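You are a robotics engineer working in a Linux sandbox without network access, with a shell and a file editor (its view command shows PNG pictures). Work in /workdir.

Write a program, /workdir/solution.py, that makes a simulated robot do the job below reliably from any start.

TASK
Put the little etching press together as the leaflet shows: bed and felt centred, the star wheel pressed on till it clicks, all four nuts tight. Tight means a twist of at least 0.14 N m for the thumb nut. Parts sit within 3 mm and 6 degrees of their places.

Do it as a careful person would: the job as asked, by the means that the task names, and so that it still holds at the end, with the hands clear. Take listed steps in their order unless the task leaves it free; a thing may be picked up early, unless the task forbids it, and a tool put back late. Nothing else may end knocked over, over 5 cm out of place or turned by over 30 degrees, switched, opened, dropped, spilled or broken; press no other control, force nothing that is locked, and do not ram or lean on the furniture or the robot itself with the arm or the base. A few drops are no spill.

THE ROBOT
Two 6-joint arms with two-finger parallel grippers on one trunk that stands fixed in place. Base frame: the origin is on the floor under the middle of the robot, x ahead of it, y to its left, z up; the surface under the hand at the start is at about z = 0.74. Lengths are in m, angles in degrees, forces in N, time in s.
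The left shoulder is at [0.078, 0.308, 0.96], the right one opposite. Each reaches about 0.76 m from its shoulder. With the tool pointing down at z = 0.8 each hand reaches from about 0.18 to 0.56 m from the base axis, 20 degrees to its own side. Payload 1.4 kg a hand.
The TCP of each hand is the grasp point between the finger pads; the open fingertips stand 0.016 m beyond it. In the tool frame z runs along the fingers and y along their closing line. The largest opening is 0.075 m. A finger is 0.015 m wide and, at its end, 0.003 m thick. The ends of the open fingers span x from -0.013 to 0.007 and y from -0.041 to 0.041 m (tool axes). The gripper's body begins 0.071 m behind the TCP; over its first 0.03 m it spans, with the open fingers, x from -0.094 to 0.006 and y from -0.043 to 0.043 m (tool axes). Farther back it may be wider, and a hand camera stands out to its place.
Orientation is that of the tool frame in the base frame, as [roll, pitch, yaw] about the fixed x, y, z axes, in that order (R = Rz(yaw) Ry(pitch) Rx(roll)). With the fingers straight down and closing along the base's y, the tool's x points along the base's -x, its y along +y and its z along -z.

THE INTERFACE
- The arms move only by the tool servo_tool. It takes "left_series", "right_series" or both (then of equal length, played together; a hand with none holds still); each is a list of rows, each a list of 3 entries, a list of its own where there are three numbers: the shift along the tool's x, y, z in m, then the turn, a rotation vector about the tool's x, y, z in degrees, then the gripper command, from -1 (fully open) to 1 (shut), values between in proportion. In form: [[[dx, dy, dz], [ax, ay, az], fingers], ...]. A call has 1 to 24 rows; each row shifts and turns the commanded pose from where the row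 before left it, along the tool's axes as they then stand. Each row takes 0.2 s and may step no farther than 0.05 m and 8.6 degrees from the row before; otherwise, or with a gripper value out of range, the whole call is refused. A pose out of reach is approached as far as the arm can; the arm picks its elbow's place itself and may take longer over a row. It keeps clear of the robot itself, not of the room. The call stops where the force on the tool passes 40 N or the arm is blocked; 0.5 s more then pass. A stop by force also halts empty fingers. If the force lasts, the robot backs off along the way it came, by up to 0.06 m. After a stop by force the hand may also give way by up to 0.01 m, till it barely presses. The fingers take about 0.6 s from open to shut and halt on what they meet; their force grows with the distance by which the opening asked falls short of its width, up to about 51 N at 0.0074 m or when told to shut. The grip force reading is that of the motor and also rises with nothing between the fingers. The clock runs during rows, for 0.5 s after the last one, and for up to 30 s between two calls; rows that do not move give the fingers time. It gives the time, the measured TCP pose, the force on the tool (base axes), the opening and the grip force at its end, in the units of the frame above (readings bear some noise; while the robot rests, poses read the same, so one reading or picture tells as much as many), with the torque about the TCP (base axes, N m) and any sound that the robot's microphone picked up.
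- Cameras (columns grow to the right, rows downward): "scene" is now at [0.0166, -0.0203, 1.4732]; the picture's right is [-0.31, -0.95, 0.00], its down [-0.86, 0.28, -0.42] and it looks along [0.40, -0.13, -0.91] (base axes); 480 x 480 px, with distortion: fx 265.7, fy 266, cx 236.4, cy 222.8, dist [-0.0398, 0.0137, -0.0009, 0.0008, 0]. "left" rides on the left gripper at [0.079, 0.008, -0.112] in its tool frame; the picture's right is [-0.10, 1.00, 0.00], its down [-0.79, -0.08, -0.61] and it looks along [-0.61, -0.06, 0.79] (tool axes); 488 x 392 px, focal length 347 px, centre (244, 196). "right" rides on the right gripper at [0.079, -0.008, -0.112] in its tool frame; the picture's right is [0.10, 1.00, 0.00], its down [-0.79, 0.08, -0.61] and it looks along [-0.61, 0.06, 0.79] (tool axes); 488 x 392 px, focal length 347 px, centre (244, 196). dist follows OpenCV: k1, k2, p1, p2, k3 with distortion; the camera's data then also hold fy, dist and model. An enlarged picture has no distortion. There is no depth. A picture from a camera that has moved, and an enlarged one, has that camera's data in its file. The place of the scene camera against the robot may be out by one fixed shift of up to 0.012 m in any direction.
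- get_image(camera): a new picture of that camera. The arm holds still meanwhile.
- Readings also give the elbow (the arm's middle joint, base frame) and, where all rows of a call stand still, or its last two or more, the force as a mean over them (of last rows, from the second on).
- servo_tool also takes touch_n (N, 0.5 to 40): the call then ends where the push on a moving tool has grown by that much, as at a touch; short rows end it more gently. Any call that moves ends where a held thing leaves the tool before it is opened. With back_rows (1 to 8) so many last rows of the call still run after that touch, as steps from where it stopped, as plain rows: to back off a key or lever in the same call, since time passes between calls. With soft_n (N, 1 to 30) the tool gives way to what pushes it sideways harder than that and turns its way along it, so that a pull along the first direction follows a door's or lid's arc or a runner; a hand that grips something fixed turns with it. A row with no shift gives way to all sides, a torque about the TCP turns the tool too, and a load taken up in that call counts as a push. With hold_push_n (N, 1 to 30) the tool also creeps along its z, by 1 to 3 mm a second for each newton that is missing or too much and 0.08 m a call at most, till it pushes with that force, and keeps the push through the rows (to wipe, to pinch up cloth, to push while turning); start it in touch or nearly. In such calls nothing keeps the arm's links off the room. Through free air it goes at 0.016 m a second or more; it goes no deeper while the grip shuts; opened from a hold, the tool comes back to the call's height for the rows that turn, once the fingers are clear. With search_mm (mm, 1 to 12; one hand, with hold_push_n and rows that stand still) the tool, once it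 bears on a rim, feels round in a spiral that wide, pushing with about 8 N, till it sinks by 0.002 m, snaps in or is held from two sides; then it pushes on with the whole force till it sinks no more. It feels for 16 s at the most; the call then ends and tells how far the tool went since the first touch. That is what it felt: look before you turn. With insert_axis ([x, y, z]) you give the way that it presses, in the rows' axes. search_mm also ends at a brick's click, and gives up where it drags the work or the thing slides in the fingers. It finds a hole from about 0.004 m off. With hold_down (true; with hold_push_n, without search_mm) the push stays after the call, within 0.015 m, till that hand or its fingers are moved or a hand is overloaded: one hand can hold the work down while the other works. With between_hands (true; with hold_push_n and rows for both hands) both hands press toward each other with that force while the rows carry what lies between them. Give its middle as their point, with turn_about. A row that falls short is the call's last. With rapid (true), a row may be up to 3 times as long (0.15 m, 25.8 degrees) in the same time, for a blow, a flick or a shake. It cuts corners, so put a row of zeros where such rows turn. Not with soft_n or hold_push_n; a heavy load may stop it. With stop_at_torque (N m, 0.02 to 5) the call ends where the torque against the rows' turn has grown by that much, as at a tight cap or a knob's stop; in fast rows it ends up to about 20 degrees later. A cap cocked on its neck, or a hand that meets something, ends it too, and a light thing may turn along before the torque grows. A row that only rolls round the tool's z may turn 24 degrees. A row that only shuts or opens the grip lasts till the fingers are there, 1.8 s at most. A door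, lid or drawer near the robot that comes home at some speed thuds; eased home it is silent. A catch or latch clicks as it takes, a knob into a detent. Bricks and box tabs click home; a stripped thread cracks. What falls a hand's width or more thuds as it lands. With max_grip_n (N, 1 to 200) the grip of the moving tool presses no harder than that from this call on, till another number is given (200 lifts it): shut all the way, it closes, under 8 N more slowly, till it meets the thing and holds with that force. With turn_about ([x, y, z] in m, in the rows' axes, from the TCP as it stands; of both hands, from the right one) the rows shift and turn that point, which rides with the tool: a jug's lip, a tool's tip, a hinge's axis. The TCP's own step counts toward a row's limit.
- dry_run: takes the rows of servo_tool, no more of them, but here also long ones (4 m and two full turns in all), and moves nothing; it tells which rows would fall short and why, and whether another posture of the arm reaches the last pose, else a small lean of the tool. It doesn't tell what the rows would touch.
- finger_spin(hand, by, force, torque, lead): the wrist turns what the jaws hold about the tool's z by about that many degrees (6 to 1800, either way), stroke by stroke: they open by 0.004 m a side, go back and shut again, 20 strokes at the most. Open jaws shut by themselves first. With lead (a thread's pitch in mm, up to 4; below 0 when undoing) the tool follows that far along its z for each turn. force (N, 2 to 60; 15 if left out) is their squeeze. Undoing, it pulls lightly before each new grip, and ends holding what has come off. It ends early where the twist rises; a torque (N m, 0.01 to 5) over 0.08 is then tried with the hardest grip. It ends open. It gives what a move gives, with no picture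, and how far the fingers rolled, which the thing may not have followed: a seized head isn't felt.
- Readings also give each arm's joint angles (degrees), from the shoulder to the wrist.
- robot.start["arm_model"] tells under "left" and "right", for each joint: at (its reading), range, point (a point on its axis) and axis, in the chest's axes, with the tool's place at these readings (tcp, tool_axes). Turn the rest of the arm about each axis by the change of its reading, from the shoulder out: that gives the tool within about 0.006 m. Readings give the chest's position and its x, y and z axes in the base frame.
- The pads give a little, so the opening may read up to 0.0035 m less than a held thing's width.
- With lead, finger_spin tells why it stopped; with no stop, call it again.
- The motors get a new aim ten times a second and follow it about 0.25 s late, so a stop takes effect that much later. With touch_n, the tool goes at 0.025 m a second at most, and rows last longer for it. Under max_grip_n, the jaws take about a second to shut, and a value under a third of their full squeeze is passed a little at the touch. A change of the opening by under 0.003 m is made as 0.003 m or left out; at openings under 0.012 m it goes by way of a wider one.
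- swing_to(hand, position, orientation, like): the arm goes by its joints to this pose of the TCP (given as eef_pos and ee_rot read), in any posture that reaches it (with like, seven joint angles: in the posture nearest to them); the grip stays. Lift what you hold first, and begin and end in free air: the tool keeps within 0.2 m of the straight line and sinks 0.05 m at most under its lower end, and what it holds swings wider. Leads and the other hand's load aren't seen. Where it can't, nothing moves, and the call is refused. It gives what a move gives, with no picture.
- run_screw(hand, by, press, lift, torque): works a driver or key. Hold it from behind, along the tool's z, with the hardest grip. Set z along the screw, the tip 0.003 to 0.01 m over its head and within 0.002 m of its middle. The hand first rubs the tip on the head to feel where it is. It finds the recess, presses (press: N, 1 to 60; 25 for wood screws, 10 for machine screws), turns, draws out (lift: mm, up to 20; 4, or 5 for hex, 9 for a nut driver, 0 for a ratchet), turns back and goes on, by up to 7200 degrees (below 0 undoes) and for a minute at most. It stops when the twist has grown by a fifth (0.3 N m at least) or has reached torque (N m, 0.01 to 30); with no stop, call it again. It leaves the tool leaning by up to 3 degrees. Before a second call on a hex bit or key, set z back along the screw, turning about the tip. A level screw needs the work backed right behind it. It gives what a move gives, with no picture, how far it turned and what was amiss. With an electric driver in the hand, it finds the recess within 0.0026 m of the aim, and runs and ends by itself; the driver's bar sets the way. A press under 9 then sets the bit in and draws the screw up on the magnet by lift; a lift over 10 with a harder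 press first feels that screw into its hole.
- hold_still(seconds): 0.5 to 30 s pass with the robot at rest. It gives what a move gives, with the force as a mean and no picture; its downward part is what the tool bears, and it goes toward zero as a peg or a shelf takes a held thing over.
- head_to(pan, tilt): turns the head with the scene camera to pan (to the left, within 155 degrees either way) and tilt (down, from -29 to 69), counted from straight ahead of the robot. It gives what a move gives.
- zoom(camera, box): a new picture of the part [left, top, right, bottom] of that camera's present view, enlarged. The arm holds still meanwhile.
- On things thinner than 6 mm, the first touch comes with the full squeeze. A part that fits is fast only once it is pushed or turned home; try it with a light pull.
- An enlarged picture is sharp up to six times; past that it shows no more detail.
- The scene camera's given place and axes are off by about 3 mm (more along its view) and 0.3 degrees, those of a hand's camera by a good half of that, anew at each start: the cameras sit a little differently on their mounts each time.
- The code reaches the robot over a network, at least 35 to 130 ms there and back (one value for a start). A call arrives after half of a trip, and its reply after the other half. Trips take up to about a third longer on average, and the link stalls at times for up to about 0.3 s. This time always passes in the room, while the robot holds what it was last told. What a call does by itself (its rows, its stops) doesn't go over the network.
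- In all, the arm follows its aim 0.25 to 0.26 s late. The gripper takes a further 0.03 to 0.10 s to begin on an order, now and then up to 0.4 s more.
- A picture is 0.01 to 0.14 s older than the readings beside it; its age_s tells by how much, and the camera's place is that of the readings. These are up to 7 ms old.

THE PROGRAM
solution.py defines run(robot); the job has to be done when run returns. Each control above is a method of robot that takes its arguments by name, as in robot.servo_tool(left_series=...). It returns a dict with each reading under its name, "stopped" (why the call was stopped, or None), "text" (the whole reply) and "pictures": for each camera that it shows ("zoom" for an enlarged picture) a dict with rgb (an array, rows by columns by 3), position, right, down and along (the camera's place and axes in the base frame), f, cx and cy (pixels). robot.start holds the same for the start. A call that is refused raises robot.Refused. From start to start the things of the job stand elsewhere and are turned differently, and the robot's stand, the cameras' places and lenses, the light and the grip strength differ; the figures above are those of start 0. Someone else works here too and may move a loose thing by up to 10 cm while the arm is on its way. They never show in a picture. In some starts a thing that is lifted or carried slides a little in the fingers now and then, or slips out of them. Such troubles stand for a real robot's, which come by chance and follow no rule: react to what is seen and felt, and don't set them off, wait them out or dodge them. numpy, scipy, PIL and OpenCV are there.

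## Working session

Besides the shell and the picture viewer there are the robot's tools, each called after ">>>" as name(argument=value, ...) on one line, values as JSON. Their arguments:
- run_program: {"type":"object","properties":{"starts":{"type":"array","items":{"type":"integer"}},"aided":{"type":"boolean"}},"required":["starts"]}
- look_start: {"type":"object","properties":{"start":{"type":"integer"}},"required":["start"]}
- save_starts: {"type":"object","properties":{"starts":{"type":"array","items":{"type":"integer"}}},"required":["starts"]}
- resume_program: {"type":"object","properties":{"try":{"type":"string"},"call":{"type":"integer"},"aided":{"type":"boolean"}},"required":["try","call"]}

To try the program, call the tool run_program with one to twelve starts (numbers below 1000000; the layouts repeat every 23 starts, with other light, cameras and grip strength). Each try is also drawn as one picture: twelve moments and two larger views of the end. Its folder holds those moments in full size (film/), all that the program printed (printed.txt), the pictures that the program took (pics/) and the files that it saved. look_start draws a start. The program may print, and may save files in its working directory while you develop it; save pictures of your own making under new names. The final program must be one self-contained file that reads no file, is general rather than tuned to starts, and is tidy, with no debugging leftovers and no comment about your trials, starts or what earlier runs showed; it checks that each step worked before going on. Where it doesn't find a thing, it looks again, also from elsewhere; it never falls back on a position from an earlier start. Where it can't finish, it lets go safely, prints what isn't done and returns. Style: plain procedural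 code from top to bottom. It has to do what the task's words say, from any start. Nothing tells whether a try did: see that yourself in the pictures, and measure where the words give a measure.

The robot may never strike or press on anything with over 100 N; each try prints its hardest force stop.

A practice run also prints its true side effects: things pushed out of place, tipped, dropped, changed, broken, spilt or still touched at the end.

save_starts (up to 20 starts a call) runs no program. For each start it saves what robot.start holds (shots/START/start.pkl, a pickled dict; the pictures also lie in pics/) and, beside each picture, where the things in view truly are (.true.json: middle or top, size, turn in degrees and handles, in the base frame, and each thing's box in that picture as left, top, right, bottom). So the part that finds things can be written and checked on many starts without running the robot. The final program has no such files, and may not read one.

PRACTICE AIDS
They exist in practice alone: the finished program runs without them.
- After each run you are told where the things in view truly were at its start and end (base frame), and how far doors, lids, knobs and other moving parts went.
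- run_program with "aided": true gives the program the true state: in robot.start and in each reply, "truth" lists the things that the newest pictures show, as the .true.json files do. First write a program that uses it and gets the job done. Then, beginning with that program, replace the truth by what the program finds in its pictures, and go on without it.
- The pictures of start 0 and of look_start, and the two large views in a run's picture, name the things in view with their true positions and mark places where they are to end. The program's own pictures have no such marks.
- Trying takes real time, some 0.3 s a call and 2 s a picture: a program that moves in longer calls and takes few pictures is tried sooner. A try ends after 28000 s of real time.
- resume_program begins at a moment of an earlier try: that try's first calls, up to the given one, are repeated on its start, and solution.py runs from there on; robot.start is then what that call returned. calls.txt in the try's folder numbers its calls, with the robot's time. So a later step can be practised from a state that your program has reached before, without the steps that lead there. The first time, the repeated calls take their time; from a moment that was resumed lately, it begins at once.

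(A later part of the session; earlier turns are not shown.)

```bash
cd /workdir; ls; wc -l src/*.py; cat src/10*.py src/20*.py
```

```text
L.sh
S.sh
build.py
dev
ed.py
lint.py
mon.sh
mont.py
pics
runs
shots
solution.py
src
src_033
start0
   214 src/10_geometry.py
   112 src/20_parts.py
    66 src/30_arm.py
   184 src/40_filter.py
   241 src/50_vision.py
   339 src/55_find.py
   293 src/60_motion.py
   177 src/65_survey.py
   239 src/70_grasp.py
   165 src/72_stance.py
   244 src/75_skills.py
   152 src/80_base.py
   239 src/85_seat.py
   210 src/87_fasten.py
    59 src/90_job.py
  2934 total
"""Put the little etching press together.

Every part has a model made of convex pieces. The models' edges are fitted to the pictures, and one Kalman
filter keeps the poses of all parts together with the errors of both arms and of all cameras. Grasps and paths
are planned against the same models. Lengths are in mm and angles in degrees, except in the calls to the robot.
"""
import functools
import itertools

import cv2
import numpy as np
from scipy.sparse.csgraph import shortest_path
from scipy.spatial import ConvexHull
from scipy.spatial.transform import Rotation

cv2.setNumThreads(1)
RAD = np.pi / 180
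X, Y, Z = np.eye(3)


class Record:
    """Just some named values."""

    def __init__(self, **values):
        self.__dict__.update(values)


class Trouble(Exception):
    """A step did not work out."""


# ---------------------------------------------------------------- poses

def norm(v):
    return np.linalg.norm(v, axis=-1)


def unit(v):
    v = np.asarray(v, float)
    return v / np.maximum(norm(v), 1e-12)[..., None]


def shift(v):
    """The pose (or poses) of a pure translation."""
    v = np.asarray(v, float)
    T = np.zeros(v.shape[:-1] + (4, 4)) + np.eye(4)
    T[..., :3, 3] = v
    return T


def turn(axis, angle=1.0):
    """The pose (or poses) of a pure rotation by the rotation vector axis * angle."""
    v = np.asarray(angle, float)[..., None] * np.asarray(axis, float)
    T = shift(np.zeros(v.shape))
    T[..., :3, :3] = Rotation.from_rotvec(v.reshape(-1, 3), degrees=True).as_matrix().reshape(v.shape + (3,))
    return T


def frame(origin, x, y, z):
    T = shift(origin + 0 * x + 0 * y + 0 * z)
    T[..., :3, 0], T[..., :3, 1], T[..., :3, 2] = x, y, z
    return T


def inverse(T):
    back = np.zeros(T.shape) + np.eye(4)
    back[..., :3, :3] = np.swapaxes(T[..., :3, :3], -1, -2)
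    back[..., :3, 3:] = -back[..., :3, :3] @ T[..., :3, 3:]
    return back


def apply(T, points):
    """Points (n by 3) carried by a pose, or by each of many poses."""
    return points @ np.swapaxes(T[..., :3, :3], -1, -2) + T[..., None, :3, 3]


def spot(T, point=(0, 0, 0)):
    """Where a point given in a frame lies."""
    return T[..., :3, :3] @ np.asarray(point, float) + T[..., :3, 3]


def nudge(T, step):
    """A pose shifted by step[:3] and turned about its own origin by step[3:], both in the outer axes."""
    moved = turn(step[..., 3:]) @ T
    moved[..., :3, 3] = T[..., :3, 3] + step[..., :3]
    return moved


def between(A, B):
    """The step that nudges pose A to pose B."""
    rotation = Rotation.from_matrix(B[..., :3, :3] @ np.swapaxes(A[..., :3, :3], -1, -2))
    return np.concatenate([B[..., :3, 3] - A[..., :3, 3], rotation.as_rotvec(degrees=True)], axis=-1)


def angle_between(a, b):
    return np.arccos(np.clip((unit(a) * unit(b)).sum(-1), -1, 1)) / RAD


def swing(a, b):
    """The shortest rotation vector that takes direction a to direction b."""
    return unit(np.cross(a, b)) * angle_between(a, b)[..., None]


def across(d):
    """Two unit vectors at right angles to d."""
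    a = unit(np.cross(d, Z if abs(d[2]) < 0.9 else X))
    return a, np.cross(d, a)


# ---------------------------------------------------------------- shapes

def prism(outline, low, high, axis=2):
    order = ([2, 0, 1], [0, 2, 1], [0, 1, 2])[axis]
    A, B = (np.array([[a, b, c] for a, b in outline], float)[:, order] for c in (low, high))
    return loft(A, B)


def loft(A, B):
    """The convex piece between two polygons with matching corners."""
    A, B = np.asarray(A, float), np.asarray(B, float)
    lines = [(P[i - 1], P[i]) for P in (A, B) for i in range(len(P))] + list(zip(A, B))
    return dict(lines=lines, ribs=lines, corners=np.r_[A, B])


def box(x0, x1, y0, y1, z0, z1):
    return prism([(x0, y0), (x1, y0), (x1, y1), (x0, y1)], z0, z1)


def circle(centre, axis, radius, count):
    """Points round a circle, and its tangents there."""
    a, b = across(axis)
    t = np.arange(count)[:, None] * 2 * np.pi / count
    return centre + radius * (a * np.cos(t) + b * np.sin(t)), b * np.cos(t) - a * np.sin(t)


def rod(a, b, radius):
    a, b = np.array(a, float), np.array(b, float)
    axis, count = unit(b - a), 6 if radius < 5 else 12
    A, B = (circle(end, axis, radius, count)[0] for end in (a, b))
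    return dict(rods=[(a, b, radius)], rings=[(a, axis, radius), (b, axis, radius)], corners=np.r_[A, B],
                ribs=list(zip(A, B))[::2 if radius < 8 else 1])


def ring(centre, axis, radius):
    """The rim of a hole."""
    return dict(rings=[(np.array(centre, float), axis, radius)])


def ball(centre, radius):
    centre = np.array(centre, float)
    return dict(balls=[(centre, radius)], corners=np.concatenate([circle(centre, d, radius, 8)[0] for d in (X, Y, Z)]))


def along(a, b, step):
    count = max(1, round(norm(b - a) / step))
    return a + (b - a) * ((np.arange(count) + 0.5) / count)[:, None]


def make_shape(pieces, step=1.0):
    """Gather what is needed to draw a shape's edges (sampled every step) and to measure distances to it."""
    def gather(key):
        return [item for piece in pieces for item in piece.get(key, [])]

    edges = [(along(a, b, step), unit(b - a)) for a, b in gather('lines')]
    edges += [circle(c, d, r, max(10, round(2 * np.pi * r / step))) for c, d, r in gather('rings')]
    hulls = [ConvexHull(piece['corners']).equations for piece in pieces if 'corners' in piece]
    hulls = [planes[np.unique(planes.round(4) + 0, axis=0, return_index=True)[1]] for planes in hulls]
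    corners = np.unique(np.array(gather('corners')).round(3), axis=0)
    probes = np.concatenate([corners] + [along(a, b, 5) for a, b in gather('ribs')])
    return Record(points=np.concatenate([p for p, _ in edges]), step=step,
                  tangents=np.concatenate([d + 0 * p for p, d in edges]), rods=gather('rods'), balls=gather('balls'),
                  hulls=hulls, planes=np.concatenate(hulls), starts=np.cumsum([0] + [len(h) for h in hulls[:-1]]),
                  solids=[piece['corners'] for piece in pieces if 'corners' in piece], corners=corners,
                  probes=probes, low=corners.min(0), high=corners.max(0), radius=norm(corners).max())


def outline(shape, eye):
    """Points and tangents of all edges of a shape, with the contours of its round pieces as seen from eye."""
    points, tangents = [shape.points], [shape.tangents]
    for a, b, radius in shape.rods:
        axis = unit(b - a)
        to_eye = eye - a - axis * ((eye - a) @ axis)
        k, out = min(radius / max(norm(to_eye), 1e-6), 0.99), unit(to_eye)
        for side in (1, -1):
            offset = radius * (out * k + side * np.cross(axis, out) * np.sqrt(1 - k * k))
            points.append(along(a, b, shape.step) + offset)
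            tangents.append(axis + 0 * points[-1])
    for centre, radius in shape.balls:
        p, t = circle(centre, unit(eye - centre), radius, round(2 * np.pi * radius / shape.step))
        points.append(p)
        tangents.append(t)
    return np.concatenate(points), np.concatenate(tangents)


def hidden(shape, points, eye, slack=0.12):
    """Whether the shape, shrunk by slack, lies between eye and each point."""
    planes = shape.planes
    at_eye = planes[:, :3] @ eye + planes[:, 3] + slack
    fall = at_eye - (points @ planes[:, :3].T + planes[:, 3] + slack)
    cut = at_eye / np.where(np.abs(fall) < 1e-9, 1e-9, fall)
    entering = fall > -1e-9
    enter = np.maximum.reduceat(np.where(entering, cut, 0), shape.starts, axis=1)
    leave = np.minimum.reduceat(np.where(entering, 1, cut), shape.starts, axis=1)
    return (np.maximum(enter, 0) < np.minimum(leave, 1)).any(1)


def gap(shape, points, most=30.0):
    """The distance of points from a shape (below 0 inside it), up to most."""
    result = np.full(points.shape[:-1], most)
    near = ((points > shape.low - most) & (points < shape.high + most)).all(-1)
    if near.any():
        close = points[near].T
        result[near] = np.min([(h[:, :3] @ close + h[:, 3:]).max(0) for h in shape.hulls], axis=0).clip(max=most)
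    return result


# ---------------------------------------------------------------- the parts

TABLE = 740.0
BOARD = 9.0
SLEEPER = 8.0
FEET = 4.0
ROD_TOP = 151.0
SIGNS = (1, -1)
RODS = [(28 * sx, 38 * sy) for sx in SIGNS for sy in SIGNS]


def base_pieces():
    """Origin under the middle of the plate, which stands on feet; the red mark is on the side of -y."""
    pieces = [box(-104.5, 104.5, -50.2, 50.2, 0, 12), box(-30, 30, -52, -50.2, 2.5, 10.5)]
    pieces += [dict(corners=box(-98, 98, -46, 46, -FEET, 0)['corners'])]
    pieces += [rod([x, y, 12], [x, y, ROD_TOP - 0.5], 2.73) for x, y in RODS]
    for x, y in itertools.product((78, -78), (35, -35)):
        pieces.append(box(x - 8.5, x + 8.5, y - 4.9, y + 4.9, 12, 58.5))
        for s in SIGNS:
            prong = [(x + s * 3.5, 58.5), (x + s * 8.5, 58.5), (x + s * 8.5, 68), (x + s * 5.5, 68), (x + s * 3.5, 65)]
            pieces.append(prism(prong, y - 4.9, y + 4.9, axis=1))
    return pieces


def cheek_pieces():
    pieces = [box(-6.5, 6.5, -8, 8, 0, 35)]
    for s in SIGNS:
        column = [(s * 6.5, 0), (s * 39, 0), (s * 39, 112), (s * 8.5, 112), (s * 6.5, 109)]
        pieces += [prism(column, -8, 8, axis=1), ring([s * 28, 0, 112], Z, 3.4), ring([s * 28, 0, 0], Z, 3.4)]
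    return pieces


def roller_pieces(*lengths):
    return [rod([0, a, 0], [0, b, 0], radius) for a, b, radius in lengths]


def wheel_pieces():
    """Origin at the mouth of the hub's hole."""
    pieces = [rod([0, 0, 0], [0, 0, 32], 11)]
    for d in (X, Y, -X, -Y):
        pieces += [rod(10.7 * d + 16 * Z, 41 * d + 16 * Z, 3), ball(46 * d + 16 * Z, 6)]
    return pieces


def block_pieces():
    return [box(-6, 6, -8, 8, -14, 14), box(-10, 10, 8.7, 11.5, -4, 14), box(-10, 10, -11.5, -8.7, -4, 14)]


def bridge_pieces():
    return [box(-39, 39, -8, 8, -5, 5)] + [ring([x, 0, z], Z, 3.4) for x in (28, -28) for z in (5, -5)]


def nut_pieces():
    """A twelve-sided head over a round collar."""
    corners = [(12 * np.cos(a), 12 * np.sin(a)) for a in np.arange(12) * 30 * RAD]
    head = prism(corners, -3, 7)
    head.update(lines=head['lines'][:24], rods=[(-3 * Z, 7 * Z, 11.85)])
    return [head, rod(-7 * Z, -3 * Z, 7), ring([0, 0, 7], Z, 3.1), ring([0, 0, -7], Z, 3.1)]


SHAPES = dict(
    base=make_shape(base_pieces(), 2),
    cheek=make_shape(cheek_pieces(), 1.5),
    guide=make_shape(roller_pieces((-29, 29, 7), (-41, -29, 3), (29, 41, 3))),
    drive=make_shape(roller_pieces((-29, 29, 15), (-58, -29, 6), (29, 47, 6), (-70, -58, 4))),
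    wheel=make_shape(wheel_pieces()),
    bed=make_shape([box(-100, 100, -28, 28, -5, 5)], 1.5),
    felt=make_shape([box(-70, 70, -27, 27, -2.5, 2.5)], 1.5),
    top=make_shape(roller_pieces((-29, 29, 15), (-47, -29, 6), (29, 47, 6))),
    block=make_shape(block_pieces(), 0.7),
    bridge=make_shape(bridge_pieces()),
    nut=make_shape(nut_pieces(), 0.7))

SWEPT_WHEEL = make_shape([rod([0, 0, 0], [0, 0, 32], 11), rod([0, 0, 10], [0, 0, 22], 53)], 20)
PLATE = [box(-105, 105, -52, 52, -3, 70), box(-42, 42, -52, 52, 0, 156)]
FOOTPRINTS = [make_shape(PLATE, 50), make_shape(PLATE + [box(-22, 22, -82, -52, 1, 105), box(-53, 53, -90, -52, 12, 95)], 50)]

# The places of the parts in the frame of the base.
SEATS = dict(
    cheek=[shift([0, y, 12]) for y in (38, -38)],
    guide=[shift([x, 0, 62]) for x in (78, -78)],
    drive=[shift([0, 0, 54])],
    wheel=[shift([0, -57, 54]) @ turn(X, 90)],
    bed=[shift([0, 0, 74])],
    felt=[shift([0, 0, 81.5])],
    top=[shift([0, 0, 99])],
    block=[shift([0, y, 119]) for y in (38, -38)],
    bridge=[shift([0, y, 138]) for y in (38, -38)],
    nut=[shift([x, y, 150]) for x, y in RODS])

# Height of a finger along the tool's z, its extent in x there and its thickness.
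FINGER = [(16, -5, 7, 3), (6, -14, 7.4, 5.5), (-12, -27, 8, 10.5), (-30, -42, 9, 17), (-44, -60, 9.5, 22),
          (-55, -94, 10, 30), (-68, -94, 10, 30)]
WIDEST = 75.0
PINCH = np.array([-2, 0, 8.])


@functools.cache
def gripper_shape(opening, with_camera=True):
    """The gripper in the tool's frame, for an opening in whole mm."""
    pieces = [box(-94, 19, -50, 50, -88, -68), box(-88, -68, -15, 15, -109, -88),
              rod([-44, 0, -88], [-44, 0, -200], 31)]
    if with_camera:
        pieces += [box(-13, 80, -14, 14, -128, -108), box(72, 107, -26, 26, -141, -115)]
    for s in SIGNS:
        inner = s * opening / 2
        slices = [[(x0, inner, z), (x1, inner, z), (x1, inner + s * t, z), (x0, inner + s * t, z)]
                  for z, x0, x1, t in FINGER]
        pieces += [loft(a, b) for a, b in zip(slices, slices[1:])]
    return make_shape(pieces, 20)
```

```bash
cd /workdir; cat src/30*.py src/40*.py src/50*.py
```

```text
# ---------------------------------------------------------------- the arms' geometry

SHOULDER = np.array([60, 300, 960.])
UPPER_ARM, FOREARM, WRIST, HAND = 264, np.array([-60, 0, 245.]), 74, np.array([44, 0, 166.2])
STRAIGHT = np.arctan2(-FOREARM[0], FOREARM[2]) / RAD
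LOWEST = np.array([-100, -88, STRAIGHT, -88, -88, -118])
HIGHEST = np.array([100, 118, 170, 88, 88, 118])
JOINT_AXES = np.array([Z, Y, Y, Y, X, Z])

# The torque (N m) of each joint's motor for each degree by which the joint trails its aim.
STIFFNESS = np.array([4.5, 5, 5, 0.18, 0.18, 0.18])


def links(arm, u):
    """The frames of the six joints and of the tool for joint angles u."""
    offsets = [SHOULDER * [1, arm.side, 1], 20 * X, UPPER_ARM * Z, FOREARM, WRIST * Z, 0 * Z]
    T, frames = np.eye(4), []
    for j, offset in enumerate(offsets):
        T = T @ shift(offset) @ turn(JOINT_AXES[j], u[..., j])
        frames.append(T)
    return frames + [T @ shift(HAND)]


def forward(arm, u):
    return links(arm, u)[-1]


def solve(arm, T):
    """The joint angles for tool poses; the elbow's angle falls below STRAIGHT where the pose is too far."""
    w = spot(T, -HAND) - SHOULDER * [1, arm.side, 1]
    heading = np.arctan2(w[..., 1], w[..., 0]) / RAD
    M = turn(Z, -heading) @ T
    pitch = np.arctan2(M[..., 0, 2], M[..., 2, 2])
    out = np.hypot(w[..., 0], w[..., 1]) - 20 - WRIST * np.sin(pitch)
    up = w[..., 2] - WRIST * np.cos(pitch)
    forearm = norm(FOREARM)
    cosine = (out ** 2 + up ** 2 - UPPER_ARM ** 2 - forearm ** 2) / (2 * UPPER_ARM * forearm)
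    bend = np.arccos(np.clip(cosine, -1, 1))
    shoulder = (np.arctan2(out, up) - np.arctan2(forearm * np.sin(bend), UPPER_ARM + forearm * np.cos(bend))) / RAD
    elbow = STRAIGHT + bend / RAD - 100 * np.maximum(cosine - 1, 0)
    return np.stack([heading, shoulder, elbow, (pitch / RAD - shoulder - elbow + 180) % 360 - 180,
                     np.arcsin(np.clip(-M[..., 1, 2], -1, 1)) / RAD, np.arctan2(M[..., 1, 0], M[..., 1, 1]) / RAD], -1)


def gravity_load(arm, u):
    """Roughly the torque (N m) that the arm's own weight puts on each joint."""
    frames = links(arm, u)
    at = [spot(T) for T in frames]
    weights = [(1, 12, (at[1] + at[2]) / 2), (2, 9, (at[2] + at[3]) / 2), (3, 4.5, spot(frames[3], [-40, 0, 52])),
               (4, 4, at[4]), (5, 6.5, spot(frames[6], [-44, 0, -90]))]
    torques = [sum((np.cross(centre - at[j], -weight * Z) * (frames[j][..., :3, :3] @ JOINT_AXES[j])).sum(-1)
                   for link, weight, centre in weights if link >= j) for j in range(6)]
    return np.stack(torques, -1) / 1000


LIMBS = [(1, make_shape([rod([0, 0, -60], [0, 0, UPPER_ARM + 30], 48)], 50)),
         (2, make_shape([rod([-50, 0, -20], FOREARM + 30 * Z, 48)], 50)),
         (3, make_shape([rod([-25, 0, -30], [-25, 0, WRIST + 25], 52)], 50))]


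def limbs(arm, u):
    """The shapes of the upper arm, forearm and wrist, with their poses."""
    frames = links(arm, u)
    return [(shape, frames[j]) for j, shape in LIMBS]


# ---------------------------------------------------------------- what is known, and how well

world = Record(robot=None, cov=np.zeros((0, 0)), bodies=[], parts=[], fixtures=[], boards=[], arms=[], scene=None,
               base=None, table=None, racks=[], bumps=[], clicked=False)

USUAL_LOAD = np.array([0, 9, 5, 0.4, 0, 0])
PLAY = np.array([0.17, 0.06, 0.04, 0.05, 0.1, 0.08])
WANDER = np.array([0.05, 0.07, 0.07, 0.1, 0.1, 0.1])


def claim(sigmas):
    """Add unknowns with these standard deviations to the filter and return their indices."""
    count = len(world.cov)
    world.cov = np.pad(world.cov, (0, len(sigmas)))
    world.cov[count:, count:] = np.diag(np.square(sigmas))
    return slice(count, count + len(sigmas))


def six(mm, degrees):
    """Standard deviations of a pose; each argument is one number, or a pair for level and upright."""
    return np.concatenate([np.broadcast_to(v, 2)[[0, 0, 1]] for v in (mm, degrees)]).astype(float)


def add_body(T, sigmas, on=None, **more):
    """A rigid body with pose T in the frame of what it is on: an arm, another body or (None) the room."""
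    body = Record(T=T, on=on, slot=claim(sigmas), **more)
    world.bodies.append(body)
    return body


def is_arm(thing):
    return hasattr(thing, 'side')


def error_terms(arm, u, play):
    """A joint is off by a constant, by its sag, by its play and by a wandering rest: the four factors."""
    return np.stack([1 + 0 * u, gravity_load(arm, u) - USUAL_LOAD, play + 0 * u, 1 + 0 * u], axis=-2)


def joint_error(arm, u, play=0):
    return (error_terms(arm, u, play) * arm.error).sum(-2)


def true_joints(arm):
    return arm.read + joint_error(arm, arm.read, arm.play)


def where(thing):
    """The pose of a body, or of an arm's tool, in the room."""
    if thing is None:
        return np.eye(4)
    return thing.tool if is_arm(thing) else where(thing.on) @ thing.T


def both(R):
    return np.kron(np.eye(2), R[:3, :3])


def lever(offset):
    """How a point at an offset shifts and turns with a nudge."""
    L = np.eye(6)
    L[:3, 3:] = np.cross(np.eye(3), offset).T * RAD
    return L


def sway(thing, point):
    """How a point riding on a thing shifts and turns with each unknown of the filter."""
    J = np.zeros((6, len(world.cov)))
    if thing is None:
        return J
    if is_arm(thing):
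        frames = links(thing, true_joints(thing))
        axes = [T[:3, :3] @ axis for T, axis in zip(frames, JOINT_AXES)]
        screws = np.array([np.r_[np.cross(a, point - spot(T)) * RAD, a] for T, a in zip(frames, axes)]).T
        J[:, thing.slot] = np.hstack([screws * term for term in error_terms(thing, thing.read, thing.play)])
        return J
    J[:, thing.slot] = lever(point - spot(where(thing))) @ both(where(thing.on))
    return J + sway(thing.on, point)


def absorb(H, information, pull):
    """Kalman update with a measurement of H @ unknowns, given by its information matrix and vector."""
    cross = world.cov @ H.T
    gain = cross @ np.linalg.inv(np.eye(len(H)) + information @ H @ cross)
    change = gain @ pull
    world.cov = world.cov - gain @ information @ cross.T
    world.cov = (world.cov + world.cov.T) / 2
    for body in world.bodies:
        body.T = nudge(body.T, change[body.slot])
    for arm in world.arms:
        arm.error += change[arm.slot].reshape(4, 6)
        arm.tool = forward(arm, true_joints(arm))


def spread(body, sigmas):
    """The covariance of a body's pose if it shifts, and turns about its middle or the fingers, by sigmas."""
    pivot = PINCH if is_arm(body.on) else spot(body.T, (body.shape.low + body.shape.high) / 2)
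    L = lever(spot(body.T) - pivot) * sigmas
    return L @ L.T


def assume(body, T, sigmas):
    """Take it as measured that a body has the pose T on what it is on."""
    information = np.linalg.inv(spread(body, sigmas))
    absorb(np.eye(len(world.cov))[body.slot], information, information @ between(body.T, T))


def loosen(body, sigmas):
    """Allow for the body having moved."""
    world.cov[body.slot, body.slot] += spread(body, sigmas)


def unsettle(arm):
    """Allow for the joints having given way, unread, to a new load."""
    rest = slice(arm.slot.stop - 6, arm.slot.stop)
    world.cov[rest, rest] += np.diag(WANDER ** 2)


def attach(body, holder):
    """From now on the body rides on holder."""
    T = where(body)
    F = both(where(holder)).T @ (sway(body, spot(T)) - sway(holder, spot(T)))
    rows = F @ world.cov
    rows[:, body.slot] = rows @ F.T
    world.cov[body.slot, :], world.cov[:, body.slot] = rows, rows.T
    body.T, body.on = inverse(where(holder)) @ T, holder


def restart(body, T, sigmas, holder=None):
    """Forget where a body was, and begin anew from a pose in the room."""
    world.cov[body.slot, :] = world.cov[:, body.slot] = 0
    body.T, body.on = inverse(where(holder)) @ T, holder
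    loosen(body, sigmas)


def note_joints(arm, u):
    """Follow the arm to new joint readings."""
    change = u - arm.read
    play = np.clip(arm.play + change / PLAY, -1, 1)
    keep = np.exp(-np.abs(change).max() / 25)
    rest = slice(arm.slot.stop - 6, arm.slot.stop)
    world.cov[rest, :] *= keep
    world.cov[:, rest] *= keep
    world.cov[rest, rest] += np.diag((1 - keep ** 2) * WANDER ** 2 + (0.15 * PLAY * (play - arm.play)) ** 2)
    arm.error[3] *= keep
    arm.read, arm.play = u, play
    arm.tool = forward(arm, true_joints(arm))


def tool_reading(reply, arm):
    T = shift(np.array(reply[arm.name + '_eef_pos']) * 1000)
    T[:3, :3] = Rotation.from_euler('xyz', reply[arm.name + '_ee_rot'], degrees=True).as_matrix()
    return T


def camera_reading(picture):
    U, _, V = np.linalg.svd(np.c_[picture['right'], picture['down'], picture['along']])
    return frame(np.array(picture['position']) * 1000, *(U @ V).T)


def add_camera(name, picture, T, sigmas, on=None):
    height, width = picture['rgb'].shape[:2]
    return add_body(T, sigmas, on, name=name, given=T, size=np.array([width, height]), f=picture['f'],
                    centre=np.array([picture['cx'], picture['cy']]), barrel=picture.get('dist', [0, 0])[:2])


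def wake(robot):
    """Set up the arms and cameras from the first readings."""
    world.robot = robot
    pictures = robot.start['pictures']
    world.scene = add_camera('scene', pictures['scene'], camera_reading(pictures['scene']), six(7, 0.4))
    for name, side in (('left', 1), ('right', -1)):
        sigmas = np.r_[2, 2.5, 2, 3, 1.5, 2.5, 0, 0.25, 0.25, 0.3, 0.3, 0.3, 0.04 + 0 * PLAY, WANDER]
        arm = Record(name=name, side=side, slot=claim(sigmas), error=np.zeros((4, 6)), play=np.zeros(6), load=None,
                     opening=robot.start[name + '_opening'] * 1000, fingers=-1.0, force=np.zeros(3))
        arm.error[2] = -PLAY
        arm.aim = tool_reading(robot.start, arm)
        arm.read = solve(arm, arm.aim)
        arm.tool = arm.aim
        arm.camera = add_camera(name, pictures[name], inverse(arm.aim) @ camera_reading(pictures[name]),
                                six(1.5, 0.25), arm)
        world.arms.append(arm)


# ---------------------------------------------------------------- fitting models to pictures

NOTHING = Record(score=0.0, amount=0.0, surprise=0.0)


def pixels(view, points):
    """Where points given in the camera's frame lie in a view."""
    return points[..., :2] / np.maximum(points[..., 2:], 1) * view.f + view.centre


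def make_view(camera, rgb, f, centre):
    return Record(camera=camera, rgb=rgb, f=f, centre=np.array(centre), size=np.array(rgb.shape[1::-1]),
                  smooth=cv2.GaussianBlur(rgb.astype(np.float32), (0, 0), 0.8))


def zoom(camera, low, high, most=6):
    """An enlarged view of at least this box of the camera's picture."""
    share = np.clip(((high - low) / camera.size).max(), 1 / most, 1)
    half = camera.size * share / 2
    middle = np.clip((low + high) / 2, half, camera.size - half)
    box_ = np.r_[middle - half, middle + half].clip(0, np.tile(camera.size, 2))
    picture = world.robot.zoom(camera=camera.name, box=box_.tolist())['pictures']['zoom']
    if camera.on is not None:
        note_joints(camera.on, solve(camera.on, camera_reading(picture) @ inverse(camera.given)))
    return make_view(camera, picture['rgb'], picture['f'], (picture['cx'], picture['cy']))


def plain_pixels(camera, points):
    """Where points of the room lie in a camera's own picture, with the lens's distortion."""
    seen = apply(inverse(where(camera)), points)
    flat = (seen[:, :2] / np.maximum(seen[:, 2:], 1)).clip(-1.2, 1.2)
    r2 = (flat ** 2).sum(1, keepdims=True)
    return flat * (1 + camera.barrel[0] * r2 + camera.barrel[1] * r2 ** 2) * camera.f + camera.centre


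def zoom_on(camera, points, margin=8.0):
    """An enlarged view of points of the room, with a margin in mm around them."""
    uv = plain_pixels(camera, points)
    pad = margin * camera.f / norm(points - spot(where(camera))).min()
    return zoom(camera, (uv.min(0) - pad).clip(0, camera.size), (uv.max(0) + pad).clip(0, camera.size),
                6 if camera.on is None else 4)


def screens(part, view):
    """All that may hide a part from a camera: shapes, their poses and how much to shrink them by."""
    things = [(board.shape, where(board), 2.5) for board in world.boards]
    things += [(body.shape, where(body), 0.12) for body in world.parts if body is not part and body.found]
    things += [(gripper_shape(round(arm.opening), arm is not view.camera.on), arm.tool, -0.6) for arm in world.arms]
    return things + [(limb, T, 0) for arm in world.arms for limb, T in limbs(arm, true_joints(arm))]


def in_sight(points, eye, things):
    """Which points of the room none of the things hides from eye."""
    clear = np.ones(len(points), bool)
    if not len(points):
        return clear
    middle = points.mean(0)
    spread, way = norm(points - middle).max(), unit(middle - eye)
    for shape, T, slack in things:
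        centre = spot(T, (shape.low + shape.high) / 2) - eye
        off = norm(centre - way * np.clip(centre @ way, 0, norm(middle - eye)))
        if off < spread + norm(shape.high - shape.low) / 2 and clear.any():
            back = inverse(T)
            clear[clear] = ~hidden(shape, apply(back, points[clear]), spot(back, eye), slack)
    return clear


def edge_samples(shape, T, view, C, things):
    """The visible edge points of a shape at T from a camera at C, with their pixels, normals and weights."""
    eye = spot(inverse(T), spot(C))
    points, tangents = outline(shape, eye)
    M = inverse(C) @ T
    seen = apply(M, points)
    uv = pixels(view, seen)
    keep = np.flatnonzero((seen[:, 2] > 20) & ((uv > 3) & (uv < view.size - 4)).all(1))
    keep = keep[~hidden(shape, points[keep], eye)]
    keep = keep[in_sight(apply(T, points[keep]), spot(C), things)]
    way = (pixels(view, apply(M, points[keep] + 0.1 * tangents[keep])) - uv[keep]) * 10
    return Record(points=points[keep], uv=uv[keep], normals=unit(way)[:, ::-1] * [-1, 1],
                  weights=np.minimum(1, norm(way) * shape.step / 3))


def edge_slopes(samples, T, view, C):
    """How far each sample moves along its normal for a nudge of the shape."""
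    room = apply(T, samples.points)
    seen = apply(inverse(C), room)
    slope = np.c_[samples.normals, -(samples.normals * seen[:, :2]).sum(1) / seen[:, 2]] * view.f / seen[:, 2:]
    slope = slope @ C[:3, :3].T
    return np.c_[slope, np.cross(room - spot(T), slope) * RAD], pixels(view, seen)


def nearby_edges(view, samples, reach):
    """The four strongest edges of the picture along each sample's normal: their offsets and strengths (0 to 1)."""
    steps = np.arange(-reach - 2, reach + 3, dtype=np.float32)
    profile = 0
    for aside in (-1.5, 0, 1.5):
        start = samples.uv - 0.5 + samples.normals[:, ::-1] * [aside, -aside]
        grid = (start[:, None] + samples.normals[:, None] * steps[:, None]).astype(np.float32)
        profile = profile + cv2.remap(view.smooth, grid, None, cv2.INTER_LINEAR, borderMode=cv2.BORDER_REPLICATE)
    slope = norm(profile[:, 2:] - profile[:, :-2]) / 6
    a, b, c = slope[:, :-2], slope[:, 1:-1], slope[:, 2:]
    peaks = np.where((b > a) & (b >= c), b, 0)
    offsets = (steps[2:-2] + 0.5 * (a - c) / np.minimum(a - 2 * b + c, -1e-6)) * (peaks > 0)
    best = np.argsort(-peaks, axis=1)[:, :4]
    peaks = np.take_along_axis(peaks, best, 1)
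    return np.take_along_axis(offsets, best, 1), peaks ** 2 / (peaks ** 2 + 4.0 ** 2)


def likely_shifts(view, samples, reach, count):
    """The shifts (pixels) within reach at which the samples lie best on edges of their own direction."""
    low = (samples.uv.min(0) - reach - 4).clip(0).astype(int) // 2 * 2
    high = np.minimum(samples.uv.max(0) + reach + 4, view.size).astype(int) // 2 * 2
    small = cv2.resize(view.smooth[low[1]:high[1], low[0]:high[0]], None, fx=0.5, fy=0.5, interpolation=cv2.INTER_AREA)
    gx, gy = cv2.Sobel(small, -1, 1, 0) / 8, cv2.Sobel(small, -1, 0, 1) / 8
    r = int(reach / 2)
    bins = np.round(np.arctan2(samples.normals[:, 1], samples.normals[:, 0]) / np.pi * 8).astype(int) % 8
    cells = np.round((samples.uv - low) / 2 - 0.5).astype(int)
    votes = np.zeros((2 * r + 1, 2 * r + 1), np.float32)
    for b in np.unique(bins):
        c, s = np.cos(b * np.pi / 8), np.sin(b * np.pi / 8)
        head_on, aside = ((gx * c + gy * s) ** 2).sum(2), ((gy * c - gx * s) ** 2).sum(2)
        match = cv2.GaussianBlur((head_on / (head_on + 4 * aside + 25)).astype(np.float32), (0, 0), 1)
        match = cv2.copyMakeBorder(match, r, r + 2, r, r + 2, cv2.BORDER_CONSTANT, value=0.1)
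        for (u, v), weight in zip(cells[bins == b], samples.weights[bins == b]):
            votes += weight * match[v:v + 2 * r + 1, u:u + 2 * r + 1]
    peaks = np.argwhere(votes == cv2.dilate(votes, np.ones((5, 5), np.uint8)))
    return (peaks[np.argsort(-votes[tuple(peaks.T)])[:count], ::-1] - r) * 2.0


def settle(shape, T, step, view, C, things, prior, doubt):
    """Refine the nudge that lays a shape on the picture's edges, from about doubt pixels off."""
    stages = [(20, (8, 6, 4, 3)), (10, (3, 2.5, 2, 1.5)), (5, (1.5, 1, 1, 0.8))]
    for reach, widths in stages[0 if doubt > 3.5 else 1:]:
        samples = edge_samples(shape, nudge(T, step), view, C, things)
        if samples.weights.sum() < 8:
            return NOTHING
        offsets, strengths = nearby_edges(view, samples, reach)
        for width in np.repeat(widths, 2):
            J, uv = edge_slopes(samples, nudge(T, step), view, C)
            misses = offsets - ((uv - samples.uv) * samples.normals).sum(1, keepdims=True)
            shares = strengths * np.exp(-0.5 * (misses / width) ** 2)
            shares /= shares.sum(1, keepdims=True) + 0.15
            information = J.T @ (J * (shares.sum(1) * samples.weights / width ** 2)[:, None])
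            pull = J.T @ ((shares * misses).sum(1) * samples.weights / width ** 2) + information @ step
            step = np.linalg.solve(information + prior, pull)
    amount = samples.weights.sum()
    return Record(score=shares.sum(1) @ samples.weights / amount, amount=amount, step=step, information=information,
                  pull=pull, surprise=np.sqrt(step @ prior @ step), T=nudge(T, step))


def fit(shape, T, cov, view, things, tries=3):
    """The best fit of a shape expected at T with the covariance cov; its score runs from 0 to about 0.85."""
    C = where(view.camera)
    samples = edge_samples(shape, T, view, C, things)
    if samples.weights.sum() < 8:
        return NOTHING
    cov = cov + 1e-4 * np.eye(6)
    prior = np.linalg.inv(cov)
    J = edge_slopes(samples, T, view, C)[0]
    doubt = np.sqrt(np.percentile(((J @ cov) * J).sum(1), 90))
    starts = [np.zeros(6)]
    if doubt > 3.5:
        shifts = likely_shifts(view, samples, min(3 * doubt, 150), tries)
        starts = [np.linalg.solve(J.T @ J / 100 + prior, J.T @ (samples.normals @ s) / 100) for s in shifts]
    fits = [settle(shape, T, step, view, C, things, prior, doubt) for step in starts]
    return max(fits, key=lambda found: found.score and found.score - 0.002 * found.surprise ** 2)


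def relative_sway(thing, camera, point):
    return sway(thing, point) - sway(camera, point)


def fit_error(part, view, rough=0.0):
    """The covariance of what even the best fit of a part gets wrong; it is largest along the line of sight."""
    way = spot(where(part), (part.shape.low + part.shape.high) / 2) - spot(where(view.camera))
    blur = 0.08 + 0.0005 * norm(way)
    cov = np.diag(six(blur + 4 * rough, 0.1 + 25 * blur / part.shape.radius + rough) ** 2)
    cov[:3, :3] += np.outer(way, way) * ((0.006 if view.camera.on else 0.025) + 1.2 * blur / part.shape.radius) ** 2
    return cov


def learn(part, view, found):
    """Update the filter with a fit; say whether the change was small enough to be taken at its word."""
    rough = 0.1 * max(norm(found.step[3:]), norm(found.step[:3]) / 5) * (view.camera.on is not None)
    rough *= rough > 0.2
    damp = np.linalg.inv(np.eye(6) + found.information @ fit_error(part, view, rough))
    absorb(relative_sway(part, view.camera, spot(where(part))), damp @ found.information, damp @ found.pull)
    return not rough


def try_fit(part, view, extra=np.zeros(6)):
    """Fit a part where it is expected, with extra standard deviations allowed for its pose."""
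    T = where(part)
    H = relative_sway(part, view.camera, spot(T))
    R = both(where(part.on))
    cov = H @ world.cov @ H.T + R @ spread(part, extra) @ R.T + fit_error(part, view) / 2
    return fit(part.shape, T, cov, view, screens(part, view))


def mover(part):
    """What has moved if a part is not where it was: the whole press, if the part is held fast in it."""
    return world.base if part.seated and part.kind in ('cheek', 'guide', 'drive', 'top', 'block') else part


def slack_of(part):
    """How much a part may have moved unnoticed."""
    if part.on is None and part is world.base:
        return six((5, 0.01), (0.01, 4))
    return six(3, 8) if is_arm(part.on) else six((6, 1.5), (2, 8)) if part.on is None else six(2.5, 4)


def sight(part, view, least=0.5):
    """Fit a part to a view and, if it is there or has moved just a little, learn from it."""
    found = try_fit(part, view)
    in_other_hand = is_arm(part.on) and part.on is not view.camera.on
    if found.amount > 45 and not in_other_hand and (found.score < 0.74 or found.surprise > 3.5):
        slack = slack_of(mover(part))
        moved = try_fit(part, view, slack)
        if moved.score > max(least + 0.08, found.score + (0.05 if found.surprise < 3.5 else -0.01)):
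            loosen(mover(part), slack)
            found = moved
    part.last = found
    if found.score < least or found.surprise > (6 if found.amount > 45 else 3) or found.amount < 25:
        return False
    for _ in range(2):
        if found.score < least or learn(part, view, found):
            break
        found = try_fit(part, view)
    return True


def look(camera, parts, points=None, margin=8.0):
    """Take an enlarged picture of some parts (or of the points given) and return those that were seen in it."""
    if points is None:
        points = np.concatenate([apply(where(part), part.shape.corners) for part in parts])
    H = relative_sway(parts[0], camera, points.mean(0))
    view = zoom_on(camera, points, margin + 2 * np.sqrt(np.diag(H @ world.cov @ H.T)[:3].max()))
    world.view = view
    return [part for part in parts if sight(part, view)]
```

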